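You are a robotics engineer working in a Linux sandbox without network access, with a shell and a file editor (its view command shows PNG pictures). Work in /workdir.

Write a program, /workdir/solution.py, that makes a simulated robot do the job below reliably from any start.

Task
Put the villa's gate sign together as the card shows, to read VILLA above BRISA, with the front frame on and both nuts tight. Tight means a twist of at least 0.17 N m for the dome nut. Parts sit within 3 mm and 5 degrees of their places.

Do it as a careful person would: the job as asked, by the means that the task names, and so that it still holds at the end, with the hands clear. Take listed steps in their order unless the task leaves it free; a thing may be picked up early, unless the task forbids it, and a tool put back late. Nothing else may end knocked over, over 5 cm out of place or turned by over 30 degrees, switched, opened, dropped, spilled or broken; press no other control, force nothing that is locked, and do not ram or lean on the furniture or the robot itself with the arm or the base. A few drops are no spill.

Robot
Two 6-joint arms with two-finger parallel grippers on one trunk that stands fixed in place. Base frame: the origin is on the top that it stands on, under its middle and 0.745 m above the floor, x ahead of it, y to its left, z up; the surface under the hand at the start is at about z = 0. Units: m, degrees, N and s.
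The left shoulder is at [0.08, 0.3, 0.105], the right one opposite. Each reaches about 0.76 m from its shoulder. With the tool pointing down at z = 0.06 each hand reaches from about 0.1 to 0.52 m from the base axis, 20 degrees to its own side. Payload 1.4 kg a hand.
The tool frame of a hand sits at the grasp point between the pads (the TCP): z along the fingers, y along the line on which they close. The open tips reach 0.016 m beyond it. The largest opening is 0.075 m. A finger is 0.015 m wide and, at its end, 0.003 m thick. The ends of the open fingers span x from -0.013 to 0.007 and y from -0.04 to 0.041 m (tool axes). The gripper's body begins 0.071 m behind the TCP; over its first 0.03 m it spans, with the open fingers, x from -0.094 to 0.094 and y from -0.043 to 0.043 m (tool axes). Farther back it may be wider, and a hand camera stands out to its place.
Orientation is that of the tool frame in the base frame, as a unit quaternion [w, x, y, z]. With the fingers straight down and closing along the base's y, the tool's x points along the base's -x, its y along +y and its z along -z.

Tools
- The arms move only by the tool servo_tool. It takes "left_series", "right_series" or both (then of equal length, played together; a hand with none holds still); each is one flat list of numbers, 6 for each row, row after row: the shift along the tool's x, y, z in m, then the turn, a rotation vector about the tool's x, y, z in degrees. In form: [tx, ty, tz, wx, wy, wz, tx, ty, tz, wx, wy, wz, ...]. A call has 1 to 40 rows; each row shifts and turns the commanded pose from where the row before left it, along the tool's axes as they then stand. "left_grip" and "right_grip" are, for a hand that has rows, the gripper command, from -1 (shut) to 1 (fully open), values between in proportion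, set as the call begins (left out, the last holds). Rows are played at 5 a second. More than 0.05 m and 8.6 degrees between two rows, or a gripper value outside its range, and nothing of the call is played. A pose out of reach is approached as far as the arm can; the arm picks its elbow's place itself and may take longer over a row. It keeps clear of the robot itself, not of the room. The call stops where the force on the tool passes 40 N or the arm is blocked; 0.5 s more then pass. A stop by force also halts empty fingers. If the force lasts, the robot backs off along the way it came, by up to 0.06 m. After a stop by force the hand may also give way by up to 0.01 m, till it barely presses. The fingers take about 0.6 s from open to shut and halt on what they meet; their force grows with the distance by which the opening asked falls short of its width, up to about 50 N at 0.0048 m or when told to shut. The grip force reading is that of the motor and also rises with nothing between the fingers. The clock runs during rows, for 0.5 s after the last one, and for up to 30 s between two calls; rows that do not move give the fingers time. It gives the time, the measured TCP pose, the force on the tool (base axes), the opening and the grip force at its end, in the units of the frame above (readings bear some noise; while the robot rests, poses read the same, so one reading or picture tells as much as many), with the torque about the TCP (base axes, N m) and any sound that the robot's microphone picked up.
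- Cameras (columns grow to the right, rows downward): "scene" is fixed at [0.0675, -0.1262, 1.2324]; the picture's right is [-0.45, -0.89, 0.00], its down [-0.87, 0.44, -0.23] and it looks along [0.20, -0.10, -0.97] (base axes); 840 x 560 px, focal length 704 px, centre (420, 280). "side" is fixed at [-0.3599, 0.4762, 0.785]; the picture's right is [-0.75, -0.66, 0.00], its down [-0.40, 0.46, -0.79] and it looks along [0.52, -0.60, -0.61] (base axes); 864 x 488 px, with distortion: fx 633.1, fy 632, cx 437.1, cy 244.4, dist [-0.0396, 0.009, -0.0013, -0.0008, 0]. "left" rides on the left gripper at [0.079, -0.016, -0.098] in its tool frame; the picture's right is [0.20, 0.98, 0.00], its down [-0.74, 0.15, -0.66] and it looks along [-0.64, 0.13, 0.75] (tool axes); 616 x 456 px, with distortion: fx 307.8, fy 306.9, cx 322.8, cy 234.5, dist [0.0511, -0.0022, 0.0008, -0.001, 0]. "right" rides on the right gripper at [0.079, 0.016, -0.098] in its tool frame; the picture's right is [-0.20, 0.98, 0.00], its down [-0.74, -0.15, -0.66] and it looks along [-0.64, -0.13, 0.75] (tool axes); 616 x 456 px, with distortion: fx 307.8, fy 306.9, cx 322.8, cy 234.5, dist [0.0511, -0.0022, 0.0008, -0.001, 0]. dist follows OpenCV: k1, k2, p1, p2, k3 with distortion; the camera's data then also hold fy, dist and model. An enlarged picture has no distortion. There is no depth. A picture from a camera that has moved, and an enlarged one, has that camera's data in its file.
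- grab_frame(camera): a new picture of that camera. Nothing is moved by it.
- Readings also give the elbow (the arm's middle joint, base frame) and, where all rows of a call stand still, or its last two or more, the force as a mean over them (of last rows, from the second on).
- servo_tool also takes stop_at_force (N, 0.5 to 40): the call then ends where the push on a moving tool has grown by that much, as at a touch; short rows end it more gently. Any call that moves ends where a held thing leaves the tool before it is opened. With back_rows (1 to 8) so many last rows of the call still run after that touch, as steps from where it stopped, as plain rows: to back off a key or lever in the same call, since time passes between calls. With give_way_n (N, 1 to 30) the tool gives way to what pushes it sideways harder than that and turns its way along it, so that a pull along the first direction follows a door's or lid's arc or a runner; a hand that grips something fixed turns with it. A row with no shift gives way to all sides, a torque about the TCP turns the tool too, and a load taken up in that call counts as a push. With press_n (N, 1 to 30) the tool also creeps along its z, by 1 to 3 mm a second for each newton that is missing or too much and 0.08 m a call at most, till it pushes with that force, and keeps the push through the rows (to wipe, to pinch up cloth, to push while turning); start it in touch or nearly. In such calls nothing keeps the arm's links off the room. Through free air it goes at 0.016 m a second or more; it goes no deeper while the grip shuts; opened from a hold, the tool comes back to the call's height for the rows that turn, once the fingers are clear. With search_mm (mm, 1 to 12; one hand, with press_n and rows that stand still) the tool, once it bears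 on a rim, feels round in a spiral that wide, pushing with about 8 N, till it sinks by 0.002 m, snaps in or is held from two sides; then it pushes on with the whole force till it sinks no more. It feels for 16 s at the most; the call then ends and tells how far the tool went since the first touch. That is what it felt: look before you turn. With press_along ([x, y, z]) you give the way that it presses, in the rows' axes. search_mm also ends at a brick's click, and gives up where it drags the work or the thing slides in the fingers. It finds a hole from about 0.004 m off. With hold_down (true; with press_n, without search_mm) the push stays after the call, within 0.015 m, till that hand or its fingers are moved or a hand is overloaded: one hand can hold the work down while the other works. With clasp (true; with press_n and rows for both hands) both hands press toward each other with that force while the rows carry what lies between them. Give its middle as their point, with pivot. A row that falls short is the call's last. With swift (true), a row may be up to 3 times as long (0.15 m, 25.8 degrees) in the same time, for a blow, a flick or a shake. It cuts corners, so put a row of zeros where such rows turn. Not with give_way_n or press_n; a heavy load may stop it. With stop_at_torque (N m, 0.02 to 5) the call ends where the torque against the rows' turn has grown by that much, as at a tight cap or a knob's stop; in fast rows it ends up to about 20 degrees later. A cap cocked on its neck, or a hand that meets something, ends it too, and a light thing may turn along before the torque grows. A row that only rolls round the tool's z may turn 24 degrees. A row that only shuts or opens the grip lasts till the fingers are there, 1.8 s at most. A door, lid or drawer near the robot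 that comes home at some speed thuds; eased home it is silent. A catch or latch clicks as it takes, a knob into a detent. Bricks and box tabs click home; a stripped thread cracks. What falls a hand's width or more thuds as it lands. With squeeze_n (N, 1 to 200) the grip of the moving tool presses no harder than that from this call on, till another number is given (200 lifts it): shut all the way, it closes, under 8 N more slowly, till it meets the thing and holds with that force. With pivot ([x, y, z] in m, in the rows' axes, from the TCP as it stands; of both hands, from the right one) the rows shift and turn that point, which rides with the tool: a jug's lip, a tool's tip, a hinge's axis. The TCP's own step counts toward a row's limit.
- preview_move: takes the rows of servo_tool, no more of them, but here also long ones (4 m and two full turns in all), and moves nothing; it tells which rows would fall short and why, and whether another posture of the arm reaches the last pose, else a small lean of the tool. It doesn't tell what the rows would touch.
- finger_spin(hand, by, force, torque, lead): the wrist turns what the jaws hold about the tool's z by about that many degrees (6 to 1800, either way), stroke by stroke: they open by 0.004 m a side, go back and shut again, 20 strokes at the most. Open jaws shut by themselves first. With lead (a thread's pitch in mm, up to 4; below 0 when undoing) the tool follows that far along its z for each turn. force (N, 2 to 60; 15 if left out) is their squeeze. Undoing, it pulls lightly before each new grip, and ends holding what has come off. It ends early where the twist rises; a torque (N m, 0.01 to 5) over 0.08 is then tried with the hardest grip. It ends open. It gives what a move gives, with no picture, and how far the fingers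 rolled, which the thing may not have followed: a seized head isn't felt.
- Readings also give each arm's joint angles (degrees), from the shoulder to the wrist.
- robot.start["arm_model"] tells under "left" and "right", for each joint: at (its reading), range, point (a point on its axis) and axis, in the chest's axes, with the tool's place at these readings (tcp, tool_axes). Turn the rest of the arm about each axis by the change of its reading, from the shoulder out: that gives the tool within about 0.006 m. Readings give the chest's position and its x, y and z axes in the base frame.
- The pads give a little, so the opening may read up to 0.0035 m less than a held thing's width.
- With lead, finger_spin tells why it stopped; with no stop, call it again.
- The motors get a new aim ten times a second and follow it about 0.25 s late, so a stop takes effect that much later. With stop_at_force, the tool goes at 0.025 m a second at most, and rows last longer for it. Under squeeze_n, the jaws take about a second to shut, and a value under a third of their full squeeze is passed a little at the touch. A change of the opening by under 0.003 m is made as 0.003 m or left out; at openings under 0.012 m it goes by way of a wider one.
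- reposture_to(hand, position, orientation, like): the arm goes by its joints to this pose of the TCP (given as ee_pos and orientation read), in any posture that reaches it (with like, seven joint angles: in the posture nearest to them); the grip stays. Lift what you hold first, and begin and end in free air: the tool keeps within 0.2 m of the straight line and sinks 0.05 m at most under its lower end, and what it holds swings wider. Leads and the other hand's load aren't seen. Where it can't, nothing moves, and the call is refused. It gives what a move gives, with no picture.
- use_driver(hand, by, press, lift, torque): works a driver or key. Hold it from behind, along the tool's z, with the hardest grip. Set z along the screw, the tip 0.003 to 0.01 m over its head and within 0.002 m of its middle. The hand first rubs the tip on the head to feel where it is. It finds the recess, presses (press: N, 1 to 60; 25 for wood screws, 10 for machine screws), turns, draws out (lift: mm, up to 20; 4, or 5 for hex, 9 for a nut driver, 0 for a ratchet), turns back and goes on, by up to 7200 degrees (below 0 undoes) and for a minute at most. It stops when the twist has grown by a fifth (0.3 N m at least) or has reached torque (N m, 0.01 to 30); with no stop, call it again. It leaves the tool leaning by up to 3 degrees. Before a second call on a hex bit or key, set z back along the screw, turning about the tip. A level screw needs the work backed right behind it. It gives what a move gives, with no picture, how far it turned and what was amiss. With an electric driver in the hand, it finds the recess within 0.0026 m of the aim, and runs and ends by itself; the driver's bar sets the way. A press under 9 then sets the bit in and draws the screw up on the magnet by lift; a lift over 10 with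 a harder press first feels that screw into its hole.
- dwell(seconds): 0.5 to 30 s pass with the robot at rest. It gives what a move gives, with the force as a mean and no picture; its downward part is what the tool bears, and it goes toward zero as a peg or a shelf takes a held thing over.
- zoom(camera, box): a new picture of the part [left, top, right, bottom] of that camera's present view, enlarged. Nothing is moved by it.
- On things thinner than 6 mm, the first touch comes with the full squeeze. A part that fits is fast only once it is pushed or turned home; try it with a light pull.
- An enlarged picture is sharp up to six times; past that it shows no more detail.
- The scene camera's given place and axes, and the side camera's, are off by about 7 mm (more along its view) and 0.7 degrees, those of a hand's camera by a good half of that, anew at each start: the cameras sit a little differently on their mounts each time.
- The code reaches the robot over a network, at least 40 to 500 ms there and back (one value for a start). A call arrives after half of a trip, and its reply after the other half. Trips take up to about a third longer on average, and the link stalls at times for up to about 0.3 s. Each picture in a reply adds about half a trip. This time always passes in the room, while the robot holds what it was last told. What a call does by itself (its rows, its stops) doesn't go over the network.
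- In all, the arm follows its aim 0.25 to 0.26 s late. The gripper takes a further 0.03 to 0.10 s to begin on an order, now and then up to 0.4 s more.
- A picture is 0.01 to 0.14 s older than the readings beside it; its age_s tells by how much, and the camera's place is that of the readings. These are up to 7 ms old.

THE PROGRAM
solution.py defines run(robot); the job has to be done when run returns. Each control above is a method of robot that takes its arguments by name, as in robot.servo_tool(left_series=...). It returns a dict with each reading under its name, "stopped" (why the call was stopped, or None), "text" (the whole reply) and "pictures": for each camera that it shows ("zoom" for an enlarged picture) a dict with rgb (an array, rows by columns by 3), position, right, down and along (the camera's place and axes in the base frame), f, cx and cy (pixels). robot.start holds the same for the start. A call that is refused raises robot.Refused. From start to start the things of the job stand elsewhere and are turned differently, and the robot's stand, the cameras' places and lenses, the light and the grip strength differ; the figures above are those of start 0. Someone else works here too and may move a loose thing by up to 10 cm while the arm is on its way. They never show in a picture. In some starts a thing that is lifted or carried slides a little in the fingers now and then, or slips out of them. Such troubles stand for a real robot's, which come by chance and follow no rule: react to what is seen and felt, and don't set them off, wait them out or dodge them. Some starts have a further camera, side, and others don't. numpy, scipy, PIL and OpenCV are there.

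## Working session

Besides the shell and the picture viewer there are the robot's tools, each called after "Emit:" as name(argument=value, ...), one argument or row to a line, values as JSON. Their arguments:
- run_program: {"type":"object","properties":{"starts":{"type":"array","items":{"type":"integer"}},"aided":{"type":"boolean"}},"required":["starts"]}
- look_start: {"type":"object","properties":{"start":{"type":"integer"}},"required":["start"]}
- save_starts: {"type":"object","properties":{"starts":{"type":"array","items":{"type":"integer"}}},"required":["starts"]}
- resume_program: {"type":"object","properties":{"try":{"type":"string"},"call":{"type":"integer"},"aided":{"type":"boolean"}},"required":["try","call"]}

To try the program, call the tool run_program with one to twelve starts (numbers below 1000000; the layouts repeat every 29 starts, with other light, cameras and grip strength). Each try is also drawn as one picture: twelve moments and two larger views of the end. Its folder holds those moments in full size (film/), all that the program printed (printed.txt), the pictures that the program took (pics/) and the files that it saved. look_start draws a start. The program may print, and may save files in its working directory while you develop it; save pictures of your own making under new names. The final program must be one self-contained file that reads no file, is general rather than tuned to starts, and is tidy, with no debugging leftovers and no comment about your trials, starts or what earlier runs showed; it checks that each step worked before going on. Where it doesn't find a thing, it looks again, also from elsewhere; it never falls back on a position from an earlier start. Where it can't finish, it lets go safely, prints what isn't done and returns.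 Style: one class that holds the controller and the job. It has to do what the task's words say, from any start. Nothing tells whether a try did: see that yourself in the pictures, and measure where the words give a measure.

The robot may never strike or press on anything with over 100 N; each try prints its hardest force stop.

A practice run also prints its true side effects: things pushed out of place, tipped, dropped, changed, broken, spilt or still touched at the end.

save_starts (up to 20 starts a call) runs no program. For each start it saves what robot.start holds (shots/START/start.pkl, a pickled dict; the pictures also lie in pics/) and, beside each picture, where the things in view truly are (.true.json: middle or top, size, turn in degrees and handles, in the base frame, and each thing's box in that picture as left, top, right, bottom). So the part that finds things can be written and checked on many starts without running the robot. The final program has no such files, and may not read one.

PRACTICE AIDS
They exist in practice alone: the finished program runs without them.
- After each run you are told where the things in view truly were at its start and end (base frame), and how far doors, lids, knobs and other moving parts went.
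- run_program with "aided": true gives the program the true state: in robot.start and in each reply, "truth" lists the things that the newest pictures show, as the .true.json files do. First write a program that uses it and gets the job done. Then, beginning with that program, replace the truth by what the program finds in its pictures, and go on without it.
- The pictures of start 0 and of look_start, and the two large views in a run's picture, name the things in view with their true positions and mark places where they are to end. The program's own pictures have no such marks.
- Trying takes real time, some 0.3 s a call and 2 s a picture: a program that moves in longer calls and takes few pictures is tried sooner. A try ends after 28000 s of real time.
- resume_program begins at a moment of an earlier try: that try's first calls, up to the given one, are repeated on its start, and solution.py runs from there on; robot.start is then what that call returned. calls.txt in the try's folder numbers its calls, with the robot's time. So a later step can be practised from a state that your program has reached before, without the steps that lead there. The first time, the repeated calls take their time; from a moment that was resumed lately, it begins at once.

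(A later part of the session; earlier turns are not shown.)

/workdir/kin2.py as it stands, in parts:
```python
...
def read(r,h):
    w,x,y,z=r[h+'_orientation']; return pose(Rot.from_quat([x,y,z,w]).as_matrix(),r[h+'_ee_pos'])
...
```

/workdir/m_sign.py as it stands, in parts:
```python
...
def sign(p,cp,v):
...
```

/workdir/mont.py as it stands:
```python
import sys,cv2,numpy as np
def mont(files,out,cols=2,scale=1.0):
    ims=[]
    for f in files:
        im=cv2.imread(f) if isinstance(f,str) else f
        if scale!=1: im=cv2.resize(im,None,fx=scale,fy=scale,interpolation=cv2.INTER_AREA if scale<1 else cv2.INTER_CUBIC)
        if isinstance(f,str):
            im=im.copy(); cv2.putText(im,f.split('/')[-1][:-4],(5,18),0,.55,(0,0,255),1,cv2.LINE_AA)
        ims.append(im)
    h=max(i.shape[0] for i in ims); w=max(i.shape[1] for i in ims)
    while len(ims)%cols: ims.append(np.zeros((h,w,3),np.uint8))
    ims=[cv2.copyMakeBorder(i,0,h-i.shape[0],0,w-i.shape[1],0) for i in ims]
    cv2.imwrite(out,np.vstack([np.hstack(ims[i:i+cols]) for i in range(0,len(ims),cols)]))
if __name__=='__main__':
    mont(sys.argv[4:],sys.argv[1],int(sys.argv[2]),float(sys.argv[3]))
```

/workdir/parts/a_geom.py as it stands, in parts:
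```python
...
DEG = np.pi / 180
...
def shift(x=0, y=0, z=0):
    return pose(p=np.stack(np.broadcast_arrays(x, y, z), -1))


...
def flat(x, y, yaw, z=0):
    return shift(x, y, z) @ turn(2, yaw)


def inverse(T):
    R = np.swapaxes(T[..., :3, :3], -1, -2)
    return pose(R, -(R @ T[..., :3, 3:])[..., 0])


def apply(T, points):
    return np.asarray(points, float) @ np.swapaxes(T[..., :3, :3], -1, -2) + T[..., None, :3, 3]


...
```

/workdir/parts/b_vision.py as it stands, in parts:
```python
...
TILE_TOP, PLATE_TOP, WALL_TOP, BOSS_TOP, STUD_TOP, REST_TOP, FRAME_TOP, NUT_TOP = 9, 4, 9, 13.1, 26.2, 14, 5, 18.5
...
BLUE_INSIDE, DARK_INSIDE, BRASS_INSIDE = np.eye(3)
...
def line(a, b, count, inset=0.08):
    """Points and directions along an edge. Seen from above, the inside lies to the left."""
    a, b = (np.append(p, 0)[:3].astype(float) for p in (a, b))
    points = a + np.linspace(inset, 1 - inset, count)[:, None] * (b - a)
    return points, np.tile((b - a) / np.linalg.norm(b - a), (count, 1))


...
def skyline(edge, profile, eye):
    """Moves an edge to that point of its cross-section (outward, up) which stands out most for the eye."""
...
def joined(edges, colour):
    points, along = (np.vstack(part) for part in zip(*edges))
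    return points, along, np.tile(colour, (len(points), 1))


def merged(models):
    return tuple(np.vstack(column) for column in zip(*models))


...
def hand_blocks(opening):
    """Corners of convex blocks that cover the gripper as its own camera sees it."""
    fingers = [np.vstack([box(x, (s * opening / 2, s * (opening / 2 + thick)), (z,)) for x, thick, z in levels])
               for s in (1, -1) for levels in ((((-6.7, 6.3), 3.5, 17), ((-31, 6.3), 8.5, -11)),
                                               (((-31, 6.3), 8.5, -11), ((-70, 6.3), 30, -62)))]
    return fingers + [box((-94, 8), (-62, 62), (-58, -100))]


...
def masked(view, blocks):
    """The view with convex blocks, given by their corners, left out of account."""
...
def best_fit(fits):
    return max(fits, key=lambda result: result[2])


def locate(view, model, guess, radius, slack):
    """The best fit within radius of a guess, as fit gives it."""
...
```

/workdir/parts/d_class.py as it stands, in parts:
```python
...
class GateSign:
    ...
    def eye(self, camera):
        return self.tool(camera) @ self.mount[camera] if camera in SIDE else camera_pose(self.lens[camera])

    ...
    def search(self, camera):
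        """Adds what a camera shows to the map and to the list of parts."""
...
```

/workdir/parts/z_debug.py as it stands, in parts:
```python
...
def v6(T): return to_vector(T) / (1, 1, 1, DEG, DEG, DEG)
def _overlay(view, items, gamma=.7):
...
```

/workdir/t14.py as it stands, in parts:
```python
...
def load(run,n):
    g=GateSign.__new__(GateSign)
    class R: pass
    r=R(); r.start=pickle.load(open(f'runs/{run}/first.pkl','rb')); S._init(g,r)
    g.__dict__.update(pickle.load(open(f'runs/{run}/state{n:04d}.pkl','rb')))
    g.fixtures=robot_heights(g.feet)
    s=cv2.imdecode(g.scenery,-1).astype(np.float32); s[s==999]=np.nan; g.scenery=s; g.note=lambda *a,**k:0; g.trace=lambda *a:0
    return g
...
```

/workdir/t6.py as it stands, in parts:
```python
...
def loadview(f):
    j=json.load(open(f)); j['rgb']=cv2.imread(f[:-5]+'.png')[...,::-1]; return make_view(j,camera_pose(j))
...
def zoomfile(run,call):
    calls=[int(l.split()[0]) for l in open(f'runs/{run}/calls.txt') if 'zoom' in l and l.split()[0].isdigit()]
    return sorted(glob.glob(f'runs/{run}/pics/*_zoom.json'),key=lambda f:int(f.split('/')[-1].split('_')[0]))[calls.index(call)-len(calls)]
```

```bash
cd /workdir; d=runs/048_start11795; n=$(grep -n "== frame" $d/trace.txt | head -1 | cut -d: -f1); sed -n "$n,$((n+75))p" $d/trace.txt | grep -v " lag " | cut -c1-200
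```

```text
324 594s == frame None at [ 525. -140.   14.  -82.] right cost 15.3 grasp 10.7 6.8 to [309. 155. -90.]
324 594s routes left [142.  15.  72.  82.  90.   0.] worst 0
327 605s routes right [ 18.  37.  66.  74.  75. -81.] worst 0
328 605s routes right [ 18.  37.  66.  74.  75. -81.] worst 0
332 617s [211] sight frame moved [4.38 2.83 2.41 0.92 0.34 0.68] 0.76 163
334 620s [212] sight frame moved [-0.04 -0.08  0.07  0.04 -0.11  0.01] 0.76 159
334 620s hover 15: miss 1.51 [-0.44  1.5  -1.72 -0.37 -0.11  0.15]
336 622s [213] sight frame moved [ 0.19 -0.18  0.21 -0.06 -0.01 -0.08] 0.76 158
336 622s hover 15: miss 0.55 [-0.17 -0.55 -0.87  0.28  0.08 -0.21]
337 625s sunk to [-0.51  0.64 -1.03  0.03  0.15 -0.17]
338 627s gripped 10.5 force 52.1
340 630s [215] hold frame changed [-0.63 -0.38 -4.11 -3.03  0.11  0.28] 0.90 158
340 630s routes right [ 68.  43.  55.  64.  87. -24.] worst 0
343 637s [216] hold frame changed [-0.15  0.06 -0.56 -0.32  0.02  0.06] 0.90 158
343 637s [217] sight sign moved [-2.84  0.12  2.75  0.36  0.23 -0.42] 0.95 203
345 640s [218] hold frame changed [-0.56  0.81 -0.88  0.13  0.18  0.2 ] 0.84 150
345 640s [219] sight sign moved [-0.16 -0.45 -0.17 -0.15  0.07 -0.02] 0.89 219
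345 640s hover 30: miss 1.52 [ 0.88 -0.64  3.74  0.08  0.31  0.13]
347 642s [220] hold frame changed [-0.1   0.12 -0.19  0.05 -0.01  0.02] 0.82 147
347 642s [221] sight sign moved [-0.19  0.1  -0.17  0.14  0.07 -0.02] 0.84 158
347 642s hover 17: miss 0.73 [-1.06  0.2  -1.28  0.16 -0.2  -0.32]
349 645s [222] hold frame changed [ 0.07 -0.06  0.04 -0.08  0.01 -0.03] 0.83 149
349 645s [223] sight sign moved [ 0.22 -0.2   0.    0.02 -0.08  0.07] 0.85 164
349 645s hover 17: miss 0.58 [-0.69 -0.5  -1.02 -0.01 -0.12  0.23]
350 648s sunk to [-0.23 -0.65  0.33  0.06 -0.03  0.14]
351 648s [224] hold frame changed [ 0.01 -0.08  0.21 -0.13  0.06  0.01] 0.70 125
351 648s [225] sight sign moved [-0.34  0.11 -0.06  0.07  0.09  0.01] 0.89 156
351 648s frame at [ 0.18  0.5   0.07 -0.18  0.01 -0.15]
354 653s [227] sight sign moved [-0.67 -1.64 -0.43 -0.4  -0.    0.24] 0.86 268
354 653s [228] frame off [ 4.18 -1.79  2.55 -0.73  0.6   0.19] 0.56
354 653s SETBACK the frame does not lie flat on the sign
354 653s routes right [-142.   15.   72.   82.   90.    0.] worst 0
358 666s spots sign [(0.6, 310, 155), (0.51, 55, -295), (0.45, -20, 435), (0.44, 35, 5)]
359 666s [230] seen sign None [308.83 155.35  -0.95  -0.09   0.54 -90.37] share 0.89 408 letter 1.00 1.00
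359 666s spots frame []
360 666s [231] seen frame on sign None [307.52 155.24  13.27   6.01  -1.86 -89.83] share 0.31 97 letter 1.00 1.00
360 666s spots nut [(0.73, 316, 336), (0.64, 456, 258), (0.33, 606, 562), (0.32, 48, -300)]
361 666s upright 0.69 47 toppled 0.58 53 tilt 146 hole 0.03
361 666s [232] seen nut None [316.08 335.89   0.    -0.     0.    -0.  ] share 0.69 47 letter 1.00 1.00
362 666s upright 0.81 55 toppled 0.68 63 tilt 135 hole -0.05
362 666s [233] seen nut None [458.58 258.41   0.02  -0.     0.    -0.  ] share 0.81 55 letter 1.00 1.00
362 666s routes left [75.  0. 90. 83. 90.  0.] worst 0
364 675s routes right [-75.   0.  90.  83.  90.   0.] worst 0
367 680s spots frame [(0.26, 156, 696)]
368 680s [234] seen frame None [ 156.21  697.6    -3.79    0.14    0.04 -105.2 ] share 0.11 33 letter 1.00 1.00
369 680s [235] seen frame on sign None [307.3  155.42  14.26   5.75  -1.81 -89.94] share 0.31 96 letter 1.00 1.00
369 680s routes left [30.  0. 90. 83. 90.  0.] worst 0
371 687s routes right [-30.   0.  90.  83.  90.   0.] worst 0
374 691s spots frame [(0.26, 88, 292)]
375 691s [236] seen frame None [ 91.89 284.84   4.95   0.1    0.09 -99.87] share 0.08 25 letter 1.00 1.00
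376 691s [237] seen frame on sign None [307.92 155.08  11.78   6.28  -2.32 -89.91] share 0.32 99 letter 1.00 1.00
376 691s routes right [-142.   15.   72.   82.   90.    0.] worst 0
378 699s routes left [ 124.    0.   90.   83.   90. -100.] worst 0
381 708s spots frame [(0.36, 16, -160), (0.35, 28, 8), (0.33, 48, 164)]
382 708s [238] seen frame None [  15.53 -160.41    1.3     2.05    1.16  -91.96] share 0.13 3 letter 1.00 1.00
383 708s [239] seen frame None [ 26.34   6.24  -2.22   1.99  -0.56 -92.16] share 0.21 17 letter 1.00 1.00
384 708s [240] seen frame None [ 47.08 163.57   1.26   0.23  -0.58 -96.16] share 0.05 6 letter 1.00 1.00
384 708s routes left [  79.    0.   90.   83.   90. -100.] worst 0
387 714s spots frame []
387 714s routes left [  34.    0.   90.   83.   90. -100.] worst 0
```

View /workdir/runs/048_start11795/n0228.jpg

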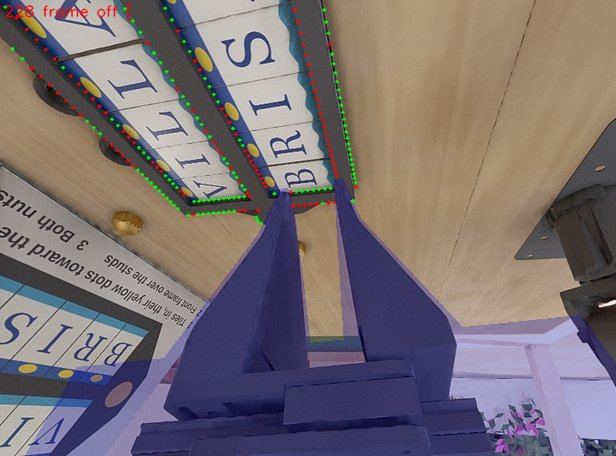

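```bash
cd /workdir; grep -h "frame off" runs/0[34]*/trace.txt | cut -c1-140 | awk '{$1="";$2="";$3=""; print}' | tail -70
```

```text
   frame off [-0.51 0.26 0.07 -0.18 -0.09 0.2 ] 0.50 109
   frame off [ 1. 0.03 0.42 -0.11 0.24 -0.19] 0.48 105
   frame off [ 1.36 -0.01 0.38 -1.45 0.17 0.12] 0.46 100
   frame off [-1.31 -1.49 0.64 1.4 0.08 -0.02] 0.59 117
   frame off [ 1.44 0.76 0.64 -0.94 -0.13 -0.28] 0.63 130
   frame off [ 0.18 -0.25 0.14 -0.1 0.05 -0.05] 0.49 109
   frame off [ 0.13 0.25 0.26 0.31 -0.16 0.23] 0.55 121
   frame off [ 1.06 0.33 -0.24 -0.34 -0.18 -0.16] 0.56 140
   frame off [-0.28 -1.11 1.97 -0.87 -0.97 -0.65] 0.54 120
   frame off [-0.09 0.23 0.51 -0.27 -0.19 0.38] 0.50 106
   frame off [ 1.44 -0.85 1.07 -0.27 -0.2 -0.44] 0.50 109
   frame off [ 0.3 0.66 0.32 -0.75 -0.37 -0.15] 0.55 116
   frame off [ 0.19 0.95 0.92 -0.38 -0.61 0.01] 0.56 115
   frame off [ 0.33 -0.12 0.19 -0.58 0.05 0.02] 0.58 119
   frame off [ 1.04 -0.09 0.34 -1.15 0.02 0.15] 0.55 106
   frame off [-0.13 -0.55 -0.17 0.03 -0.26 -0.1 ] 0.52 112
   frame off [ 0.23 0.8 0.35 -1.1 -0.14 0.08] 0.54 119
   frame off [-2.48 -0.44 1.36 1.53 0.21 0.1 ] 0.56 118
   frame off [ 2.28 0.32 1.14 -1.45 -0.15 0.18] 0.60 124
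   frame off [-0.74 0.37 0.61 -0.28 -0.06 0.06] 0.59 122
   frame off [ 1.53 -0.98 0.85 1.35 0.02 -0.07] 0.61 119
   frame off [-0.14 -0.77 2.1 -0.68 -0.95 -0.77] 0.52 118
   frame off [-0.33 0.39 0.06 -0.24 -0.06 -0.06] 0.59 132
   frame off [-0.03 -0.51 0.63 1.43 0.01 0.26] 0.53 116
   frame off [ 0.59 -1.21 0.4 1.15 0.07 -0.03] 0.50 103
   frame off [-0.05 -0.07 0.24 -0.47 0.14 -0.19] 0.53
   frame off [-0.22 0.74 -0.07 -0.02 0.02 -0.13] 0.53
   frame off [ 1.81 0.76 0.36 -1.04 0.03 0.03] 0.57
   frame off [ 0.08 -0.59 0.19 0.96 -0.23 -0.18] 0.42
   frame off [-1.5 -0.33 0.6 0.92 -0.08 -0.17] 0.64
   frame off [ 1.13 -0.07 0.3 -0.26 -0.07 0.09] 0.57
   frame off [ 0.76 0.69 0.22 -0.87 0.1 -0.11] 0.60
   frame off [-0.25 0.06 0.27 0.52 -0.11 -0.15] 0.56
   frame off [ 0.12 0.32 -0.51 -0.21 -0.49 0.32] 0.50
   frame off [ 0.34 0.56 0.55 -0.34 0.17 -0.13] 0.58
   frame off [-0.75 -0.01 0.09 0.28 -0.16 -0.07] 0.60
   frame off [ 0.52 0.04 0.03 -0.6 -0.1 -0.22] 0.58
   frame off [ 2.57 0.56 0.51 -1.82 0.05 0.09] 0.46
   frame off [ 0.68 0.07 0.35 -0.64 -0.07 -0.03] 0.54
   frame off [-1.07 -0.4 0.63 1.23 0.07 -0.06] 0.61
   frame off [-0.63 0.31 0.25 0.88 0.09 0.13] 0.57
   frame off [ 1.79 1.46 1.2 -1.75 -0.06 -0.11] 0.52
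   frame off [-0.72 -0.21 0.19 0.09 -0.05 0.08] 0.66
   frame off [-0.95 -0.29 0.52 1.23 -0.07 -0.03] 0.59
   frame off [-0.45 -0.28 0.13 0.37 -0.1 0.08] 0.60
   frame off [ 0.68 -0.13 -0.86 0.32 0.83 0.35] 0.43
   frame off [-0.5 0.2 0.25 -0.07 0.11 -0.19] 0.43
   frame off [ 4.18 -1.79 2.55 -0.73 0.6 0.19] 0.56
   frame off [ 0.43 0.65 0.21 -0.41 0.18 0.15] 0.60
```

```bash
cd /workdir; cat t14.py t6.py | head -70; ls runs/048_start11795/pics | grep -E "^(35[3-9]|360)" ; python3 mont.py view/a.png 2 1.0 runs/048_start11795/n0231.jpg runs/048_start11795/n0227.jpg
```

```text
from t6 import *
import pickle
def load(run,n):
    g=GateSign.__new__(GateSign)
    class R: pass
    r=R(); r.start=pickle.load(open(f'runs/{run}/first.pkl','rb')); S._init(g,r)
    g.__dict__.update(pickle.load(open(f'runs/{run}/state{n:04d}.pkl','rb')))
    g.fixtures=robot_heights(g.feet)
    s=cv2.imdecode(g.scenery,-1).astype(np.float32); s[s==999]=np.nan; g.scenery=s; g.note=lambda *a,**k:0; g.trace=lambda *a:0
    return g
if __name__=='__main__':
  g=load('035_start20',611); part=g.loose[1]; g.avoided=[]
  (part,places,_,_,extra),=g.jobs(); goals=g.sign['pose']@places; H=g.heights([part]); G=GRASPS[part['kind']]
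  for hand in SIDE:
    print(hand, g.effort(hand,part['pose'][None],G,H,'points',4)[0].reshape(-1,5).T)
    print(g.effort(hand,goals,G,H,'closed',4).min(0).reshape(-1,5).T)
  for lean in (35,41,45,-35,-41,-45,-48):
    gr=make_grasps([((0,0,9),0,25.5,42,0,True,90)],[lean])[0]; P=apply(gr['tool'],gr['points']); i=(P[:,2]-HAND_MARGIN).argmin(); print(lean,P[i,2],gr['points'][i])
  for n,yaw in ((523,93),(529,93),(541,93),(543,93),(556,93),(558,93),(584,0),(611,0),(691,0),(589,0),(591,0)):
    v=loadview(zoomfile('035_start20',n)); g0=(244,-54) if yaw else (226,-97) if n>600 else (224,-35)
    g0=spot(v,'nut',0,np.repeat(g0,2)+(-50,50,-50,50))[0][1][:2,3]; res=[]
    for tilt in (110,120,130,140,150) if yaw else (180,):
        T=turn(1,tilt*DEG)@shift(z=-8); rest=shift(z=12)@T
        T,sh,c=locate(v,partial(nut_edges,rest=rest),flat(*g0,yaw*DEG),6,(6,6,10,3,10,30 if yaw else .01))
        res.append((c,sh,np.arccos((T@rest)[2,2])/DEG,(T@rest)[2,3]))
    print(n,np.array(max(res)))
import json,glob,numpy as np,cv2
import solution as S
from solution import *
np.set_printoptions(precision=2,suppress=True,linewidth=200)
def loadview(f):
    j=json.load(open(f)); j['rgb']=cv2.imread(f[:-5]+'.png')[...,::-1]; return make_view(j,camera_pose(j))
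if __name__=='__main__':
  sign0=flat(320,-250,-90*DEG)
  V=[]
  for f in sorted(glob.glob('runs/008_start0/pics/*_zoom.json')):
    j=json.load(open(f))
    if 'position' not in j or j['position'][2]>.5 or j['f']>330: continue
    v=loadview(f); tool=None
    if np.hypot(*(v['pose'][:2,3]-sign0[:2,3]))>200: continue
    T,sh,n=locate(v,sign_edges,sign0,25,(25,25,25,5,5,5))
    if n>70: V.append((f,v,T,n))
  print(len(V))
  V=V[::2]
  for t,w in ((2.5,7),(3,7.4),(3.5,7.8),(4,8.2),(4.5,8.7),(5,9)):
    S.PLATE_TOP=t; S.WALL_TOP=w; E=[]; Z=[]
    for f,v,T,n in V:
        T,sh,n=fit([v],sign_edges,T,(5,5,5,3,3,3),[1,.6,.6])
        pts,nn,tg,good=find_edges(v,T,sign_edges,.6); uv,d=project(v,apply(T,pts)); e=((tg-uv)*nn).sum(1)*d/v['f']; E+=list(np.abs(e[good]))
        for slot in ((1,0),(1,4)):
            U,sh,n=locate(v,tile_edges,T@GateSign.slot_pose(slot),3,(3,3,3,.5,.5,2))
            if sh>.8 and n>70: Z.append((inverse(T)@U)[:3,3]-GateSign.slot_pose(slot)[:3,3])
    print(t,np.median(E),np.mean(np.minimum(E,.4)),len(Z),np.mean(Z,0),np.std(Z,0))
def zoomfile(run,call):
    calls=[int(l.split()[0]) for l in open(f'runs/{run}/calls.txt') if 'zoom' in l and l.split()[0].isdigit()]
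    return sorted(glob.glob(f'runs/{run}/pics/*_zoom.json'),key=lambda f:int(f.split('/')[-1].split('_')[0]))[calls.index(call)-len(calls)]
355_zoom.json
355_zoom.png
357_zoom.json
357_zoom.png
359_zoom.json
359_zoom.png
```

View /workdir/view/a.png

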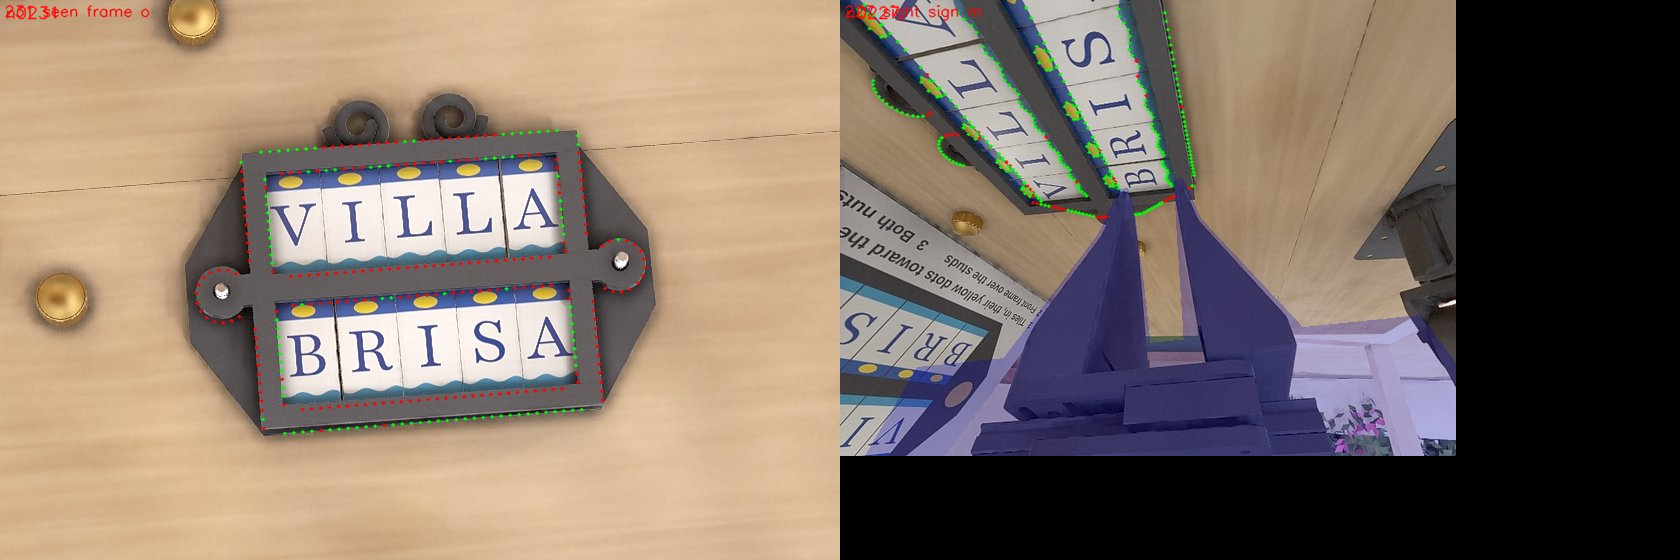

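```bash
cd /workdir; cat > /tmp/w.py <<'EOF'
from t6 import *
import re,os
def window_edges(eye):
    profile = [(-0.3, 0), (0, 0.3), (0, FRAME_TOP - 0.3), (-0.3, FRAME_TOP)]
    def edges(sides):
        return [skyline(line(np.multiply(a, s), np.multiply(b, s), count), profile, eye) for s in (1,-1) for a,b,count in sides]
    return merged([joined(edges((((-74, 60), (74, 60), 30), ((74, 6.9), (-74, 6.9), 30))), -BLUE_INSIDE),
                   joined(edges((((74, 53), (74, 14), 14), ((-74, 14), (-74, 53), 14))), DARK_INSIDE)])
if __name__=='__main__':
  v=loadview(zoomfile('048_start11795',360))
  s=flat(308.83,155.35,-90.37*DEG)
  out=[]
  for name,m in (('frame',frame_edges),('win',window_edges)):
    for slack in ((6,6,15,6,6,6),(6,6,1,.5,.5,6)):
        T,sh,c=locate(v,m,s@shift(z=BOSS_TOP),12,slack)
        print(name,v6(inverse(s@shift(z=BOSS_TOP))@T),sh,c)
        out.append(S._overlay(v,[(m,T)])[110:460,170:680])
  cv2.imwrite('view/a.png',cv2.resize(np.vstack([np.hstack(out[:2]),np.hstack(out[2:])]),None,fx=1.5,fy=1.5))
EOF
PYTHONPATH=. python3 /tmp/w.py
```

```text
Traceback (most recent call last):
  File "/tmp/w.py", line 1, in <module>
    from t6 import *
  File "/workdir/t6.py", line 1, in <module>
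    import json,glob,numpy as np,cv2
ModuleNotFoundError: No module named 'cv2'
```

View /workdir/view/a.png

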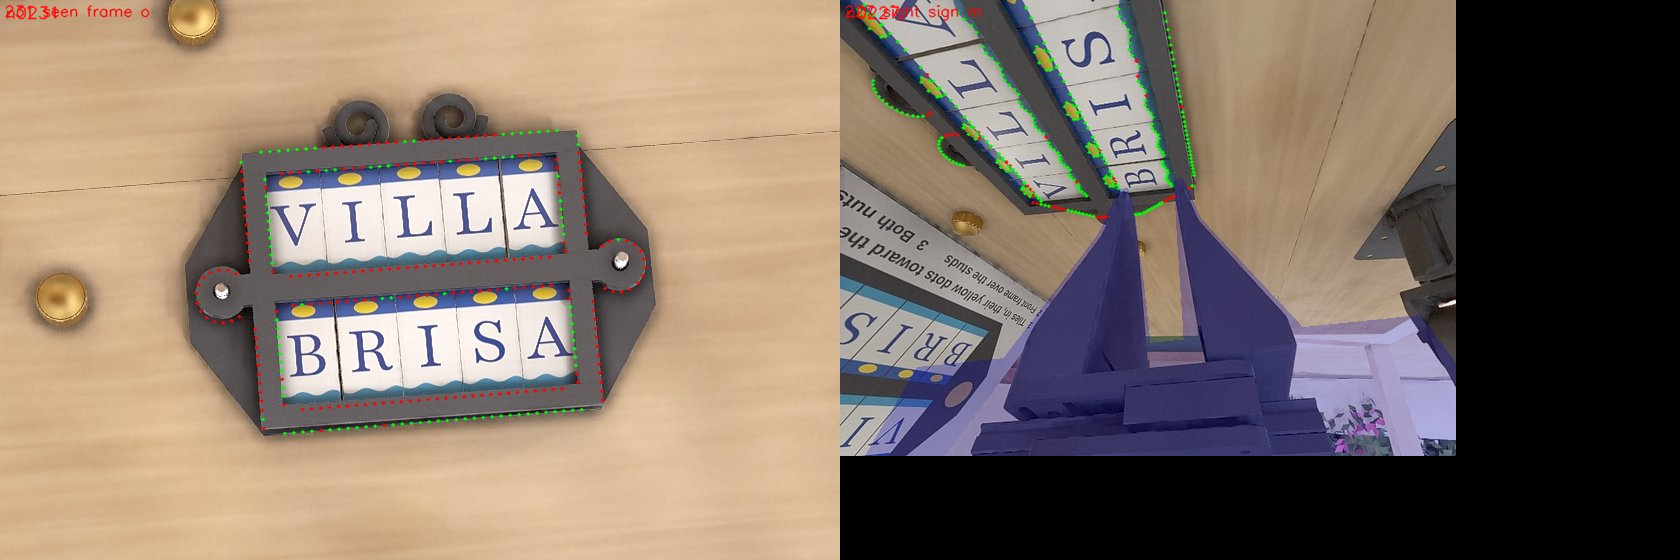

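```bash
cd /workdir; export PYTHONPATH=.:$PYTHONPATH; python3 /tmp/w.py
```

```text
frame [ 0.24 -1.2  -0.24  5.    2.92  0.44] 0.32051282051282054 100
frame [-0.14 -1.2   0.89  2.11  1.22 -0.1 ] 0.22756410256410256 71
win [ 0.26  0.94 -3.61  0.31  0.78 -0.28] 0.9261363636363636 163
win [ 0.18  0.59 -2.3   0.1   0.84 -0.27] 0.9147727272727273 161
```

View /workdir/view/a.png

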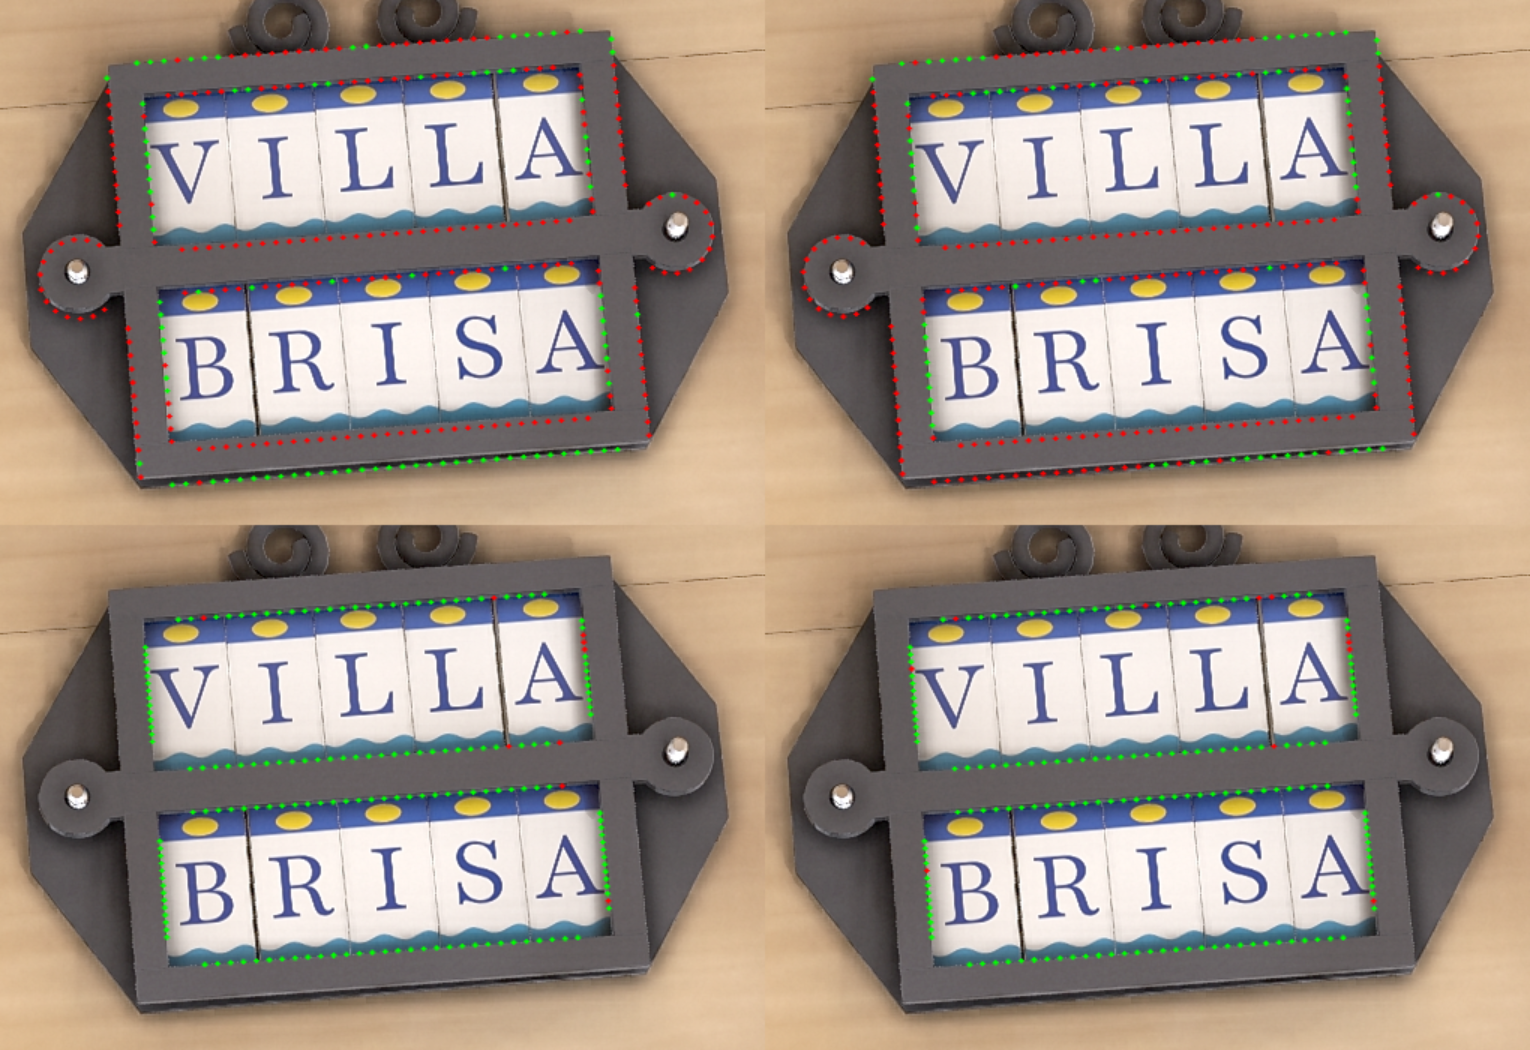

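```bash
cd /workdir; export PYTHONPATH=.:/tmp:$PYTHONPATH; cat > /tmp/w2.py <<'EOF'
from t14 import *
from w import window_edges
import re,os,sys
for d in sorted(glob.glob('runs/04[268]_*'))+sorted(glob.glob('runs/03[789]_*')):
    run=d[5:]
    if not os.path.exists(d+'/trace.txt'): continue
    L=open(d+'/trace.txt').read().splitlines()
    hand=None; last=None
    for i,l in enumerate(L):
        if '== ' in l: hand='left' if ' left ' in l else 'right'; st=int(l.split()[0])
        if re.search(r'tile \(\d, \d\) off',l) and '[' in l.split()[2]: last=(int(l.split()[0]),hand)
        if 'frame off' in l:
            res=[]
            for n,h,fr,op in ((int(l.split()[0]),hand,True,24),(*last,False,64)) if last else ():
                try:
                    g=load(run,st); v=loadview(zoomfile(run,n))
                except Exception as e: print(run,e); continue
                g.frame=np.eye(4) if fr else None
                tool=v['pose']@inverse(g.mount[h]); v=masked(v,[apply(tool,b) for b in hand_blocks(op)])
                T,sh,c=best_fit([locate(v,g.sign_model,g.sign['mapped']@shift(x,y,z),25,(30,30,20,5,5,5)) for x,y,z in ((0,0,0),(0,0,15),(0,0,-15),(20,0,0),(-20,0,0),(0,20,0),(0,-20,0))])
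                T,sh,c=locate(v,g.sign_model,T,4,(4,4,4,1,1,1))
                P=T@shift(z=BOSS_TOP)
                F,s2,c2=locate(v,window_edges,P,4,(2,2,4,3,3,2))
                res.append(f"sign {sh:.2f} {v6(inverse(P)@F)} {s2:.2f} {c2}")
            print(run[:15],' | '.join(res),flush=True)
EOF
timeout 550 python3 /tmp/w2.py 2>&1 | cut -c1-200 | head -60
```

```text
042_start24 'R' object has no attribute 'Refused'
042_start24 'R' object has no attribute 'Refused'
042_start24 
042_start25 'R' object has no attribute 'Refused'
042_start25 'R' object has no attribute 'Refused'
042_start25 
042_start26 'R' object has no attribute 'Refused'
042_start26 'R' object has no attribute 'Refused'
042_start26 
042_start29 'R' object has no attribute 'Refused'
042_start29 'R' object has no attribute 'Refused'
042_start29 
042_start30 'R' object has no attribute 'Refused'
042_start30 'R' object has no attribute 'Refused'
042_start30 
042_start38 'R' object has no attribute 'Refused'
042_start38 'R' object has no attribute 'Refused'
042_start38 
042_start42 'R' object has no attribute 'Refused'
042_start42 'R' object has no attribute 'Refused'
042_start42 
042_start48 'R' object has no attribute 'Refused'
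042_start48 'R' object has no attribute 'Refused'
042_start48 
046_start1031 'R' object has no attribute 'Refused'
046_start1031 'R' object has no attribute 'Refused'
046_start1031 
046_start2032 'R' object has no attribute 'Refused'
046_start2032 'R' object has no attribute 'Refused'
046_start2032 
046_start3036 'R' object has no attribute 'Refused'
046_start3036 'R' object has no attribute 'Refused'
046_start3036 
046_start4040 'R' object has no attribute 'Refused'
046_start4040 'R' object has no attribute 'Refused'
046_start4040 
046_start5055 'R' object has no attribute 'Refused'
046_start5055 'R' object has no attribute 'Refused'
046_start5055 
046_start6072 'R' object has no attribute 'Refused'
046_start6072 'R' object has no attribute 'Refused'
046_start6072 
046_start7074 'R' object has no attribute 'Refused'
046_start7074 'R' object has no attribute 'Refused'
046_start7074 
046_start8075 'R' object has no attribute 'Refused'
046_start8075 'R' object has no attribute 'Refused'
046_start8075 
048_start11603 'R' object has no attribute 'Refused'
048_start11603 'R' object has no attribute 'Refused'
048_start11603 
048_start11633 'R' object has no attribute 'Refused'
048_start11633 'R' object has no attribute 'Refused'
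048_start11633 
048_start11663 'R' object has no attribute 'Refused'
048_start11663 'R' object has no attribute 'Refused'
048_start11663 
048_start11693 'R' object has no attribute 'Refused'
048_start11693 'R' object has no attribute 'Refused'
048_start11693 
```

```bash
cd /workdir; export PYTHONPATH=.:/tmp:$PYTHONPATH; sed -i 's/class R: pass/class R: Refused=KeyError/' t14.py; timeout 550 python3 /tmp/w2.py 2>&1 | cut -c1-200 | head -45
```

```text
042_start24 sign 0.87 [-0.1  -0.18  0.45 -0.15  0.15 -0.24] 0.86 115 | sign 0.91 [-1.6   1.31  2.25 -0.71 -0.68 -0.38] 0.57 86
042_start25 sign 0.87 [-0.2   0.82 -0.14  0.1   0.17 -0.04] 0.88 143 | sign 0.93 [ 0.97  1.98  1.57 -0.94  1.4   0.75] 0.55 67
042_start26 sign 0.84 [ 0.59  0.4   0.25 -0.1  -0.23 -0.06] 0.87 122 | sign 0.95 [-3.06  1.37 12.91  6.37 -2.46  1.17] 0.72 86
042_start29 sign 0.83 [ 0.09  0.98 -0.48  0.28  0.08 -0.05] 0.95 141 | sign 0.96 [-1.58  0.78  9.61 -2.27  3.15 -0.44] 0.64 58
042_start30 sign 0.85 [ 1.22  0.01  0.55 -0.26  0.22 -0.2 ] 0.94 117 | sign 0.92 [ 7.74 -0.98  6.56  4.02 -1.09 -0.32] 0.69 92
042_start38 sign 0.88 [ 1.1  -0.08  0.51 -0.07 -0.11  0.09] 0.90 128 | sign 0.95 [ 3.92  0.92  4.84 -0.04  1.24  0.11] 0.62 69
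042_start42 sign 0.76 [ 0.68  0.37  0.33 -0.17  0.46 -0.16] 0.90 117 | sign 0.94 [-3.11  3.1  -0.82 -0.36 -1.06 -0.02] 0.67 60
042_start48 sign 0.87 [ 0.27 -0.09  0.42 -0.28  0.16 -0.13] 0.83 118 | sign 0.92 [ 1.81  2.31 -1.45  0.67 -1.07  0.08] 0.65 68
046_start1031 sign 0.86 [ 0.53  0.38  0.36  0.07 -0.06  0.01] 0.92 131 | sign 0.90 [-1.96 -2.5  -4.31 -3.82  0.59 -0.57] 0.58 78
046_start2032 sign 0.88 [ 0.79 -0.04  0.26 -0.07  0.26 -0.05] 0.91 115 | sign 0.93 [ 1.55 -2.84 -3.38 -0.81  2.15  0.5 ] 0.52 81
046_start3036 sign 0.84 [ 0.49 -0.08  0.31  0.   -0.1  -0.21] 0.86 118 | sign 0.85 [-2.46 -1.76  4.85  0.05  0.41 -0.45] 0.48 73
046_start4040 sign 0.83 [ 1.21 -0.06  0.5  -0.34  0.32  0.06] 0.94 119 | sign 0.87 [-2.47  2.75 -1.68  0.55  0.33  0.15] 0.60 65
046_start5055 sign 0.87 [ 0.72  0.05  0.22 -0.11  0.22 -0.01] 0.85 127 | sign 0.95 [-1.83  2.93 -2.33  0.58  1.06  0.11] 0.59 69
046_start6072 sign 0.84 [ 0.35 -0.02  0.56 -0.24  0.09 -0.06] 0.88 115 | sign 0.52 [-3.97 -1.15  9.46 -5.33 -3.47 -1.08] 0.78 56
046_start7074 sign 0.85 [ 0.62 -0.55  0.37 -0.04  0.03  0.09] 0.85 124 | sign 0.88 [ 0.08 -2.89 -2.86 -0.42 -3.22 -0.18] 0.66 104
046_start8075 sign 0.85 [ 0.48  0.94  0.55 -0.48  0.05 -0.15] 0.92 120 | sign 0.91 [-3.74  2.82 -0.22 -0.68 -2.58 -0.46] 0.63 63
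048_start11603 sign 0.81 [ 0.67  0.2   0.32 -0.01  0.04  0.04] 0.95 126 | sign 0.89 [-2.27  1.13  4.2  -2.   -2.04 -1.03] 0.60 52
048_start11633 sign 0.83 [ 0.8  -0.09  0.48 -0.42  0.35 -0.03] 0.89 115 | sign 0.94 [-2.1   2.83 -0.6  -0.42 -0.79 -0.47] 0.68 63
048_start11663 sign 0.80 [ 0.79  0.23  0.33 -0.12  0.38  0.07] 0.89 117 | sign 0.80 [ 1.63 -2.49 -4.5  -0.7   0.39 -0.03] 0.52 86
048_start11693 sign 0.81 [ 0.08  0.6   0.42 -0.79  0.    0.04] 0.90 127 | sign 0.84 [-2.18 -2.01 -4.67 -0.35 -0.14  0.25] 0.61 100
048_start11723 sign 0.87 [ 0.66  0.04  0.78 -0.42 -0.26 -0.17] 0.81 118 | sign 0.91 [ 2.69 -2.89 -3.25 -2.03 -0.55  0.39] 0.53 72
048_start11795 sign 0.86 [-0.25  0.19 -0.2   0.15  0.08 -0.34] 0.92 129 | sign 0.92 [ 2.45  2.67  0.79 -1.63  1.46 -0.26] 0.67 59
048_start11831 sign 0.83 [ 0.65  0.52  0.27 -0.2   0.35  0.06] 0.93 115 | sign 0.91 [-3.57 -1.71  5.9   0.03  0.38 -0.08] 0.53 83
037_start13 sign 0.87 [ 0.54  1.08  0.4  -0.39  0.17 -0.02] 0.93 116 | sign 0.96 [-3.67  2.99 -1.94 -0.21 -0.6  -0.26] 0.64 54
037_start14 sign 0.87 [ 0.93  0.41  0.61 -0.14  0.02 -0.35] 0.92 121 | sign 0.80 [-3.55 -2.7  -3.63 -0.74  0.08 -0.09] 0.59 98
037_start20 sign 0.83 [ 0.18 -0.04  0.19 -0.54 -0.13 -0.14] 0.75 108 | sign 0.89 [-2.43 -2.37 -4.82 -1.48 -1.06 -0.41] 0.50 76
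037_start23 sign 0.87 [-0.21 -0.27  0.5  -0.18  0.1   0.11] 0.85 121 | sign 0.90 [ 3.24  3.24 -1.58  0.04 -0.5   0.04] 0.59 71
037_start6 sign 0.75 [-1.07 -0.41 -0.11  0.35  0.21 -0.21] 0.73 114 | sign 0.85 [ 2.8  -4.46 -4.54  0.17 -0.55  0.33] 0.50 67
037_start7 sign 0.90 [-0.05  0.04  0.1  -0.16 -0.18 -0.02] 0.82 129 | sign 0.90 [ 3.66 -1.76  1.95  1.59  1.03 -0.53] 0.69 93
039_start17 sign 0.85 [ 0.98 -0.06  0.25  0.12  0.8   0.22] 0.90 116 | sign 0.93 [ 2.26  2.66 -1.02 -0.75 -0.37  0.06] 0.67 62
039_start21 sign 0.80 [-0.97  0.42 -0.76  0.25 -0.1  -0.45] 0.90 127 | sign 0.94 [ 1.31  2.49 -1.28 -0.49 -1.21  0.  ] 0.66 56
039_start22 sign 0.86 [ 0.18  0.41  0.26  0.01 -0.37 -0.24] 0.93 127 | sign 0.86 [-3.18 -2.86 -3.39 -0.95  0.09  0.19] 0.58 94
039_start23 sign 0.83 [ 0.91  0.61  0.18 -0.11  0.54 -0.15] 0.97 118 | sign 0.96 [ 1.08  2.59 -1.29 -0.79 -1.    0.09] 0.66 61
039_start28 sign 0.85 [ 0.64 -0.34  0.31 -0.15  0.41  0.01] 0.92 117 | sign 0.88 [-7.25 -0.57  6.52  3.1   1.15  0.35] 0.61 83
```

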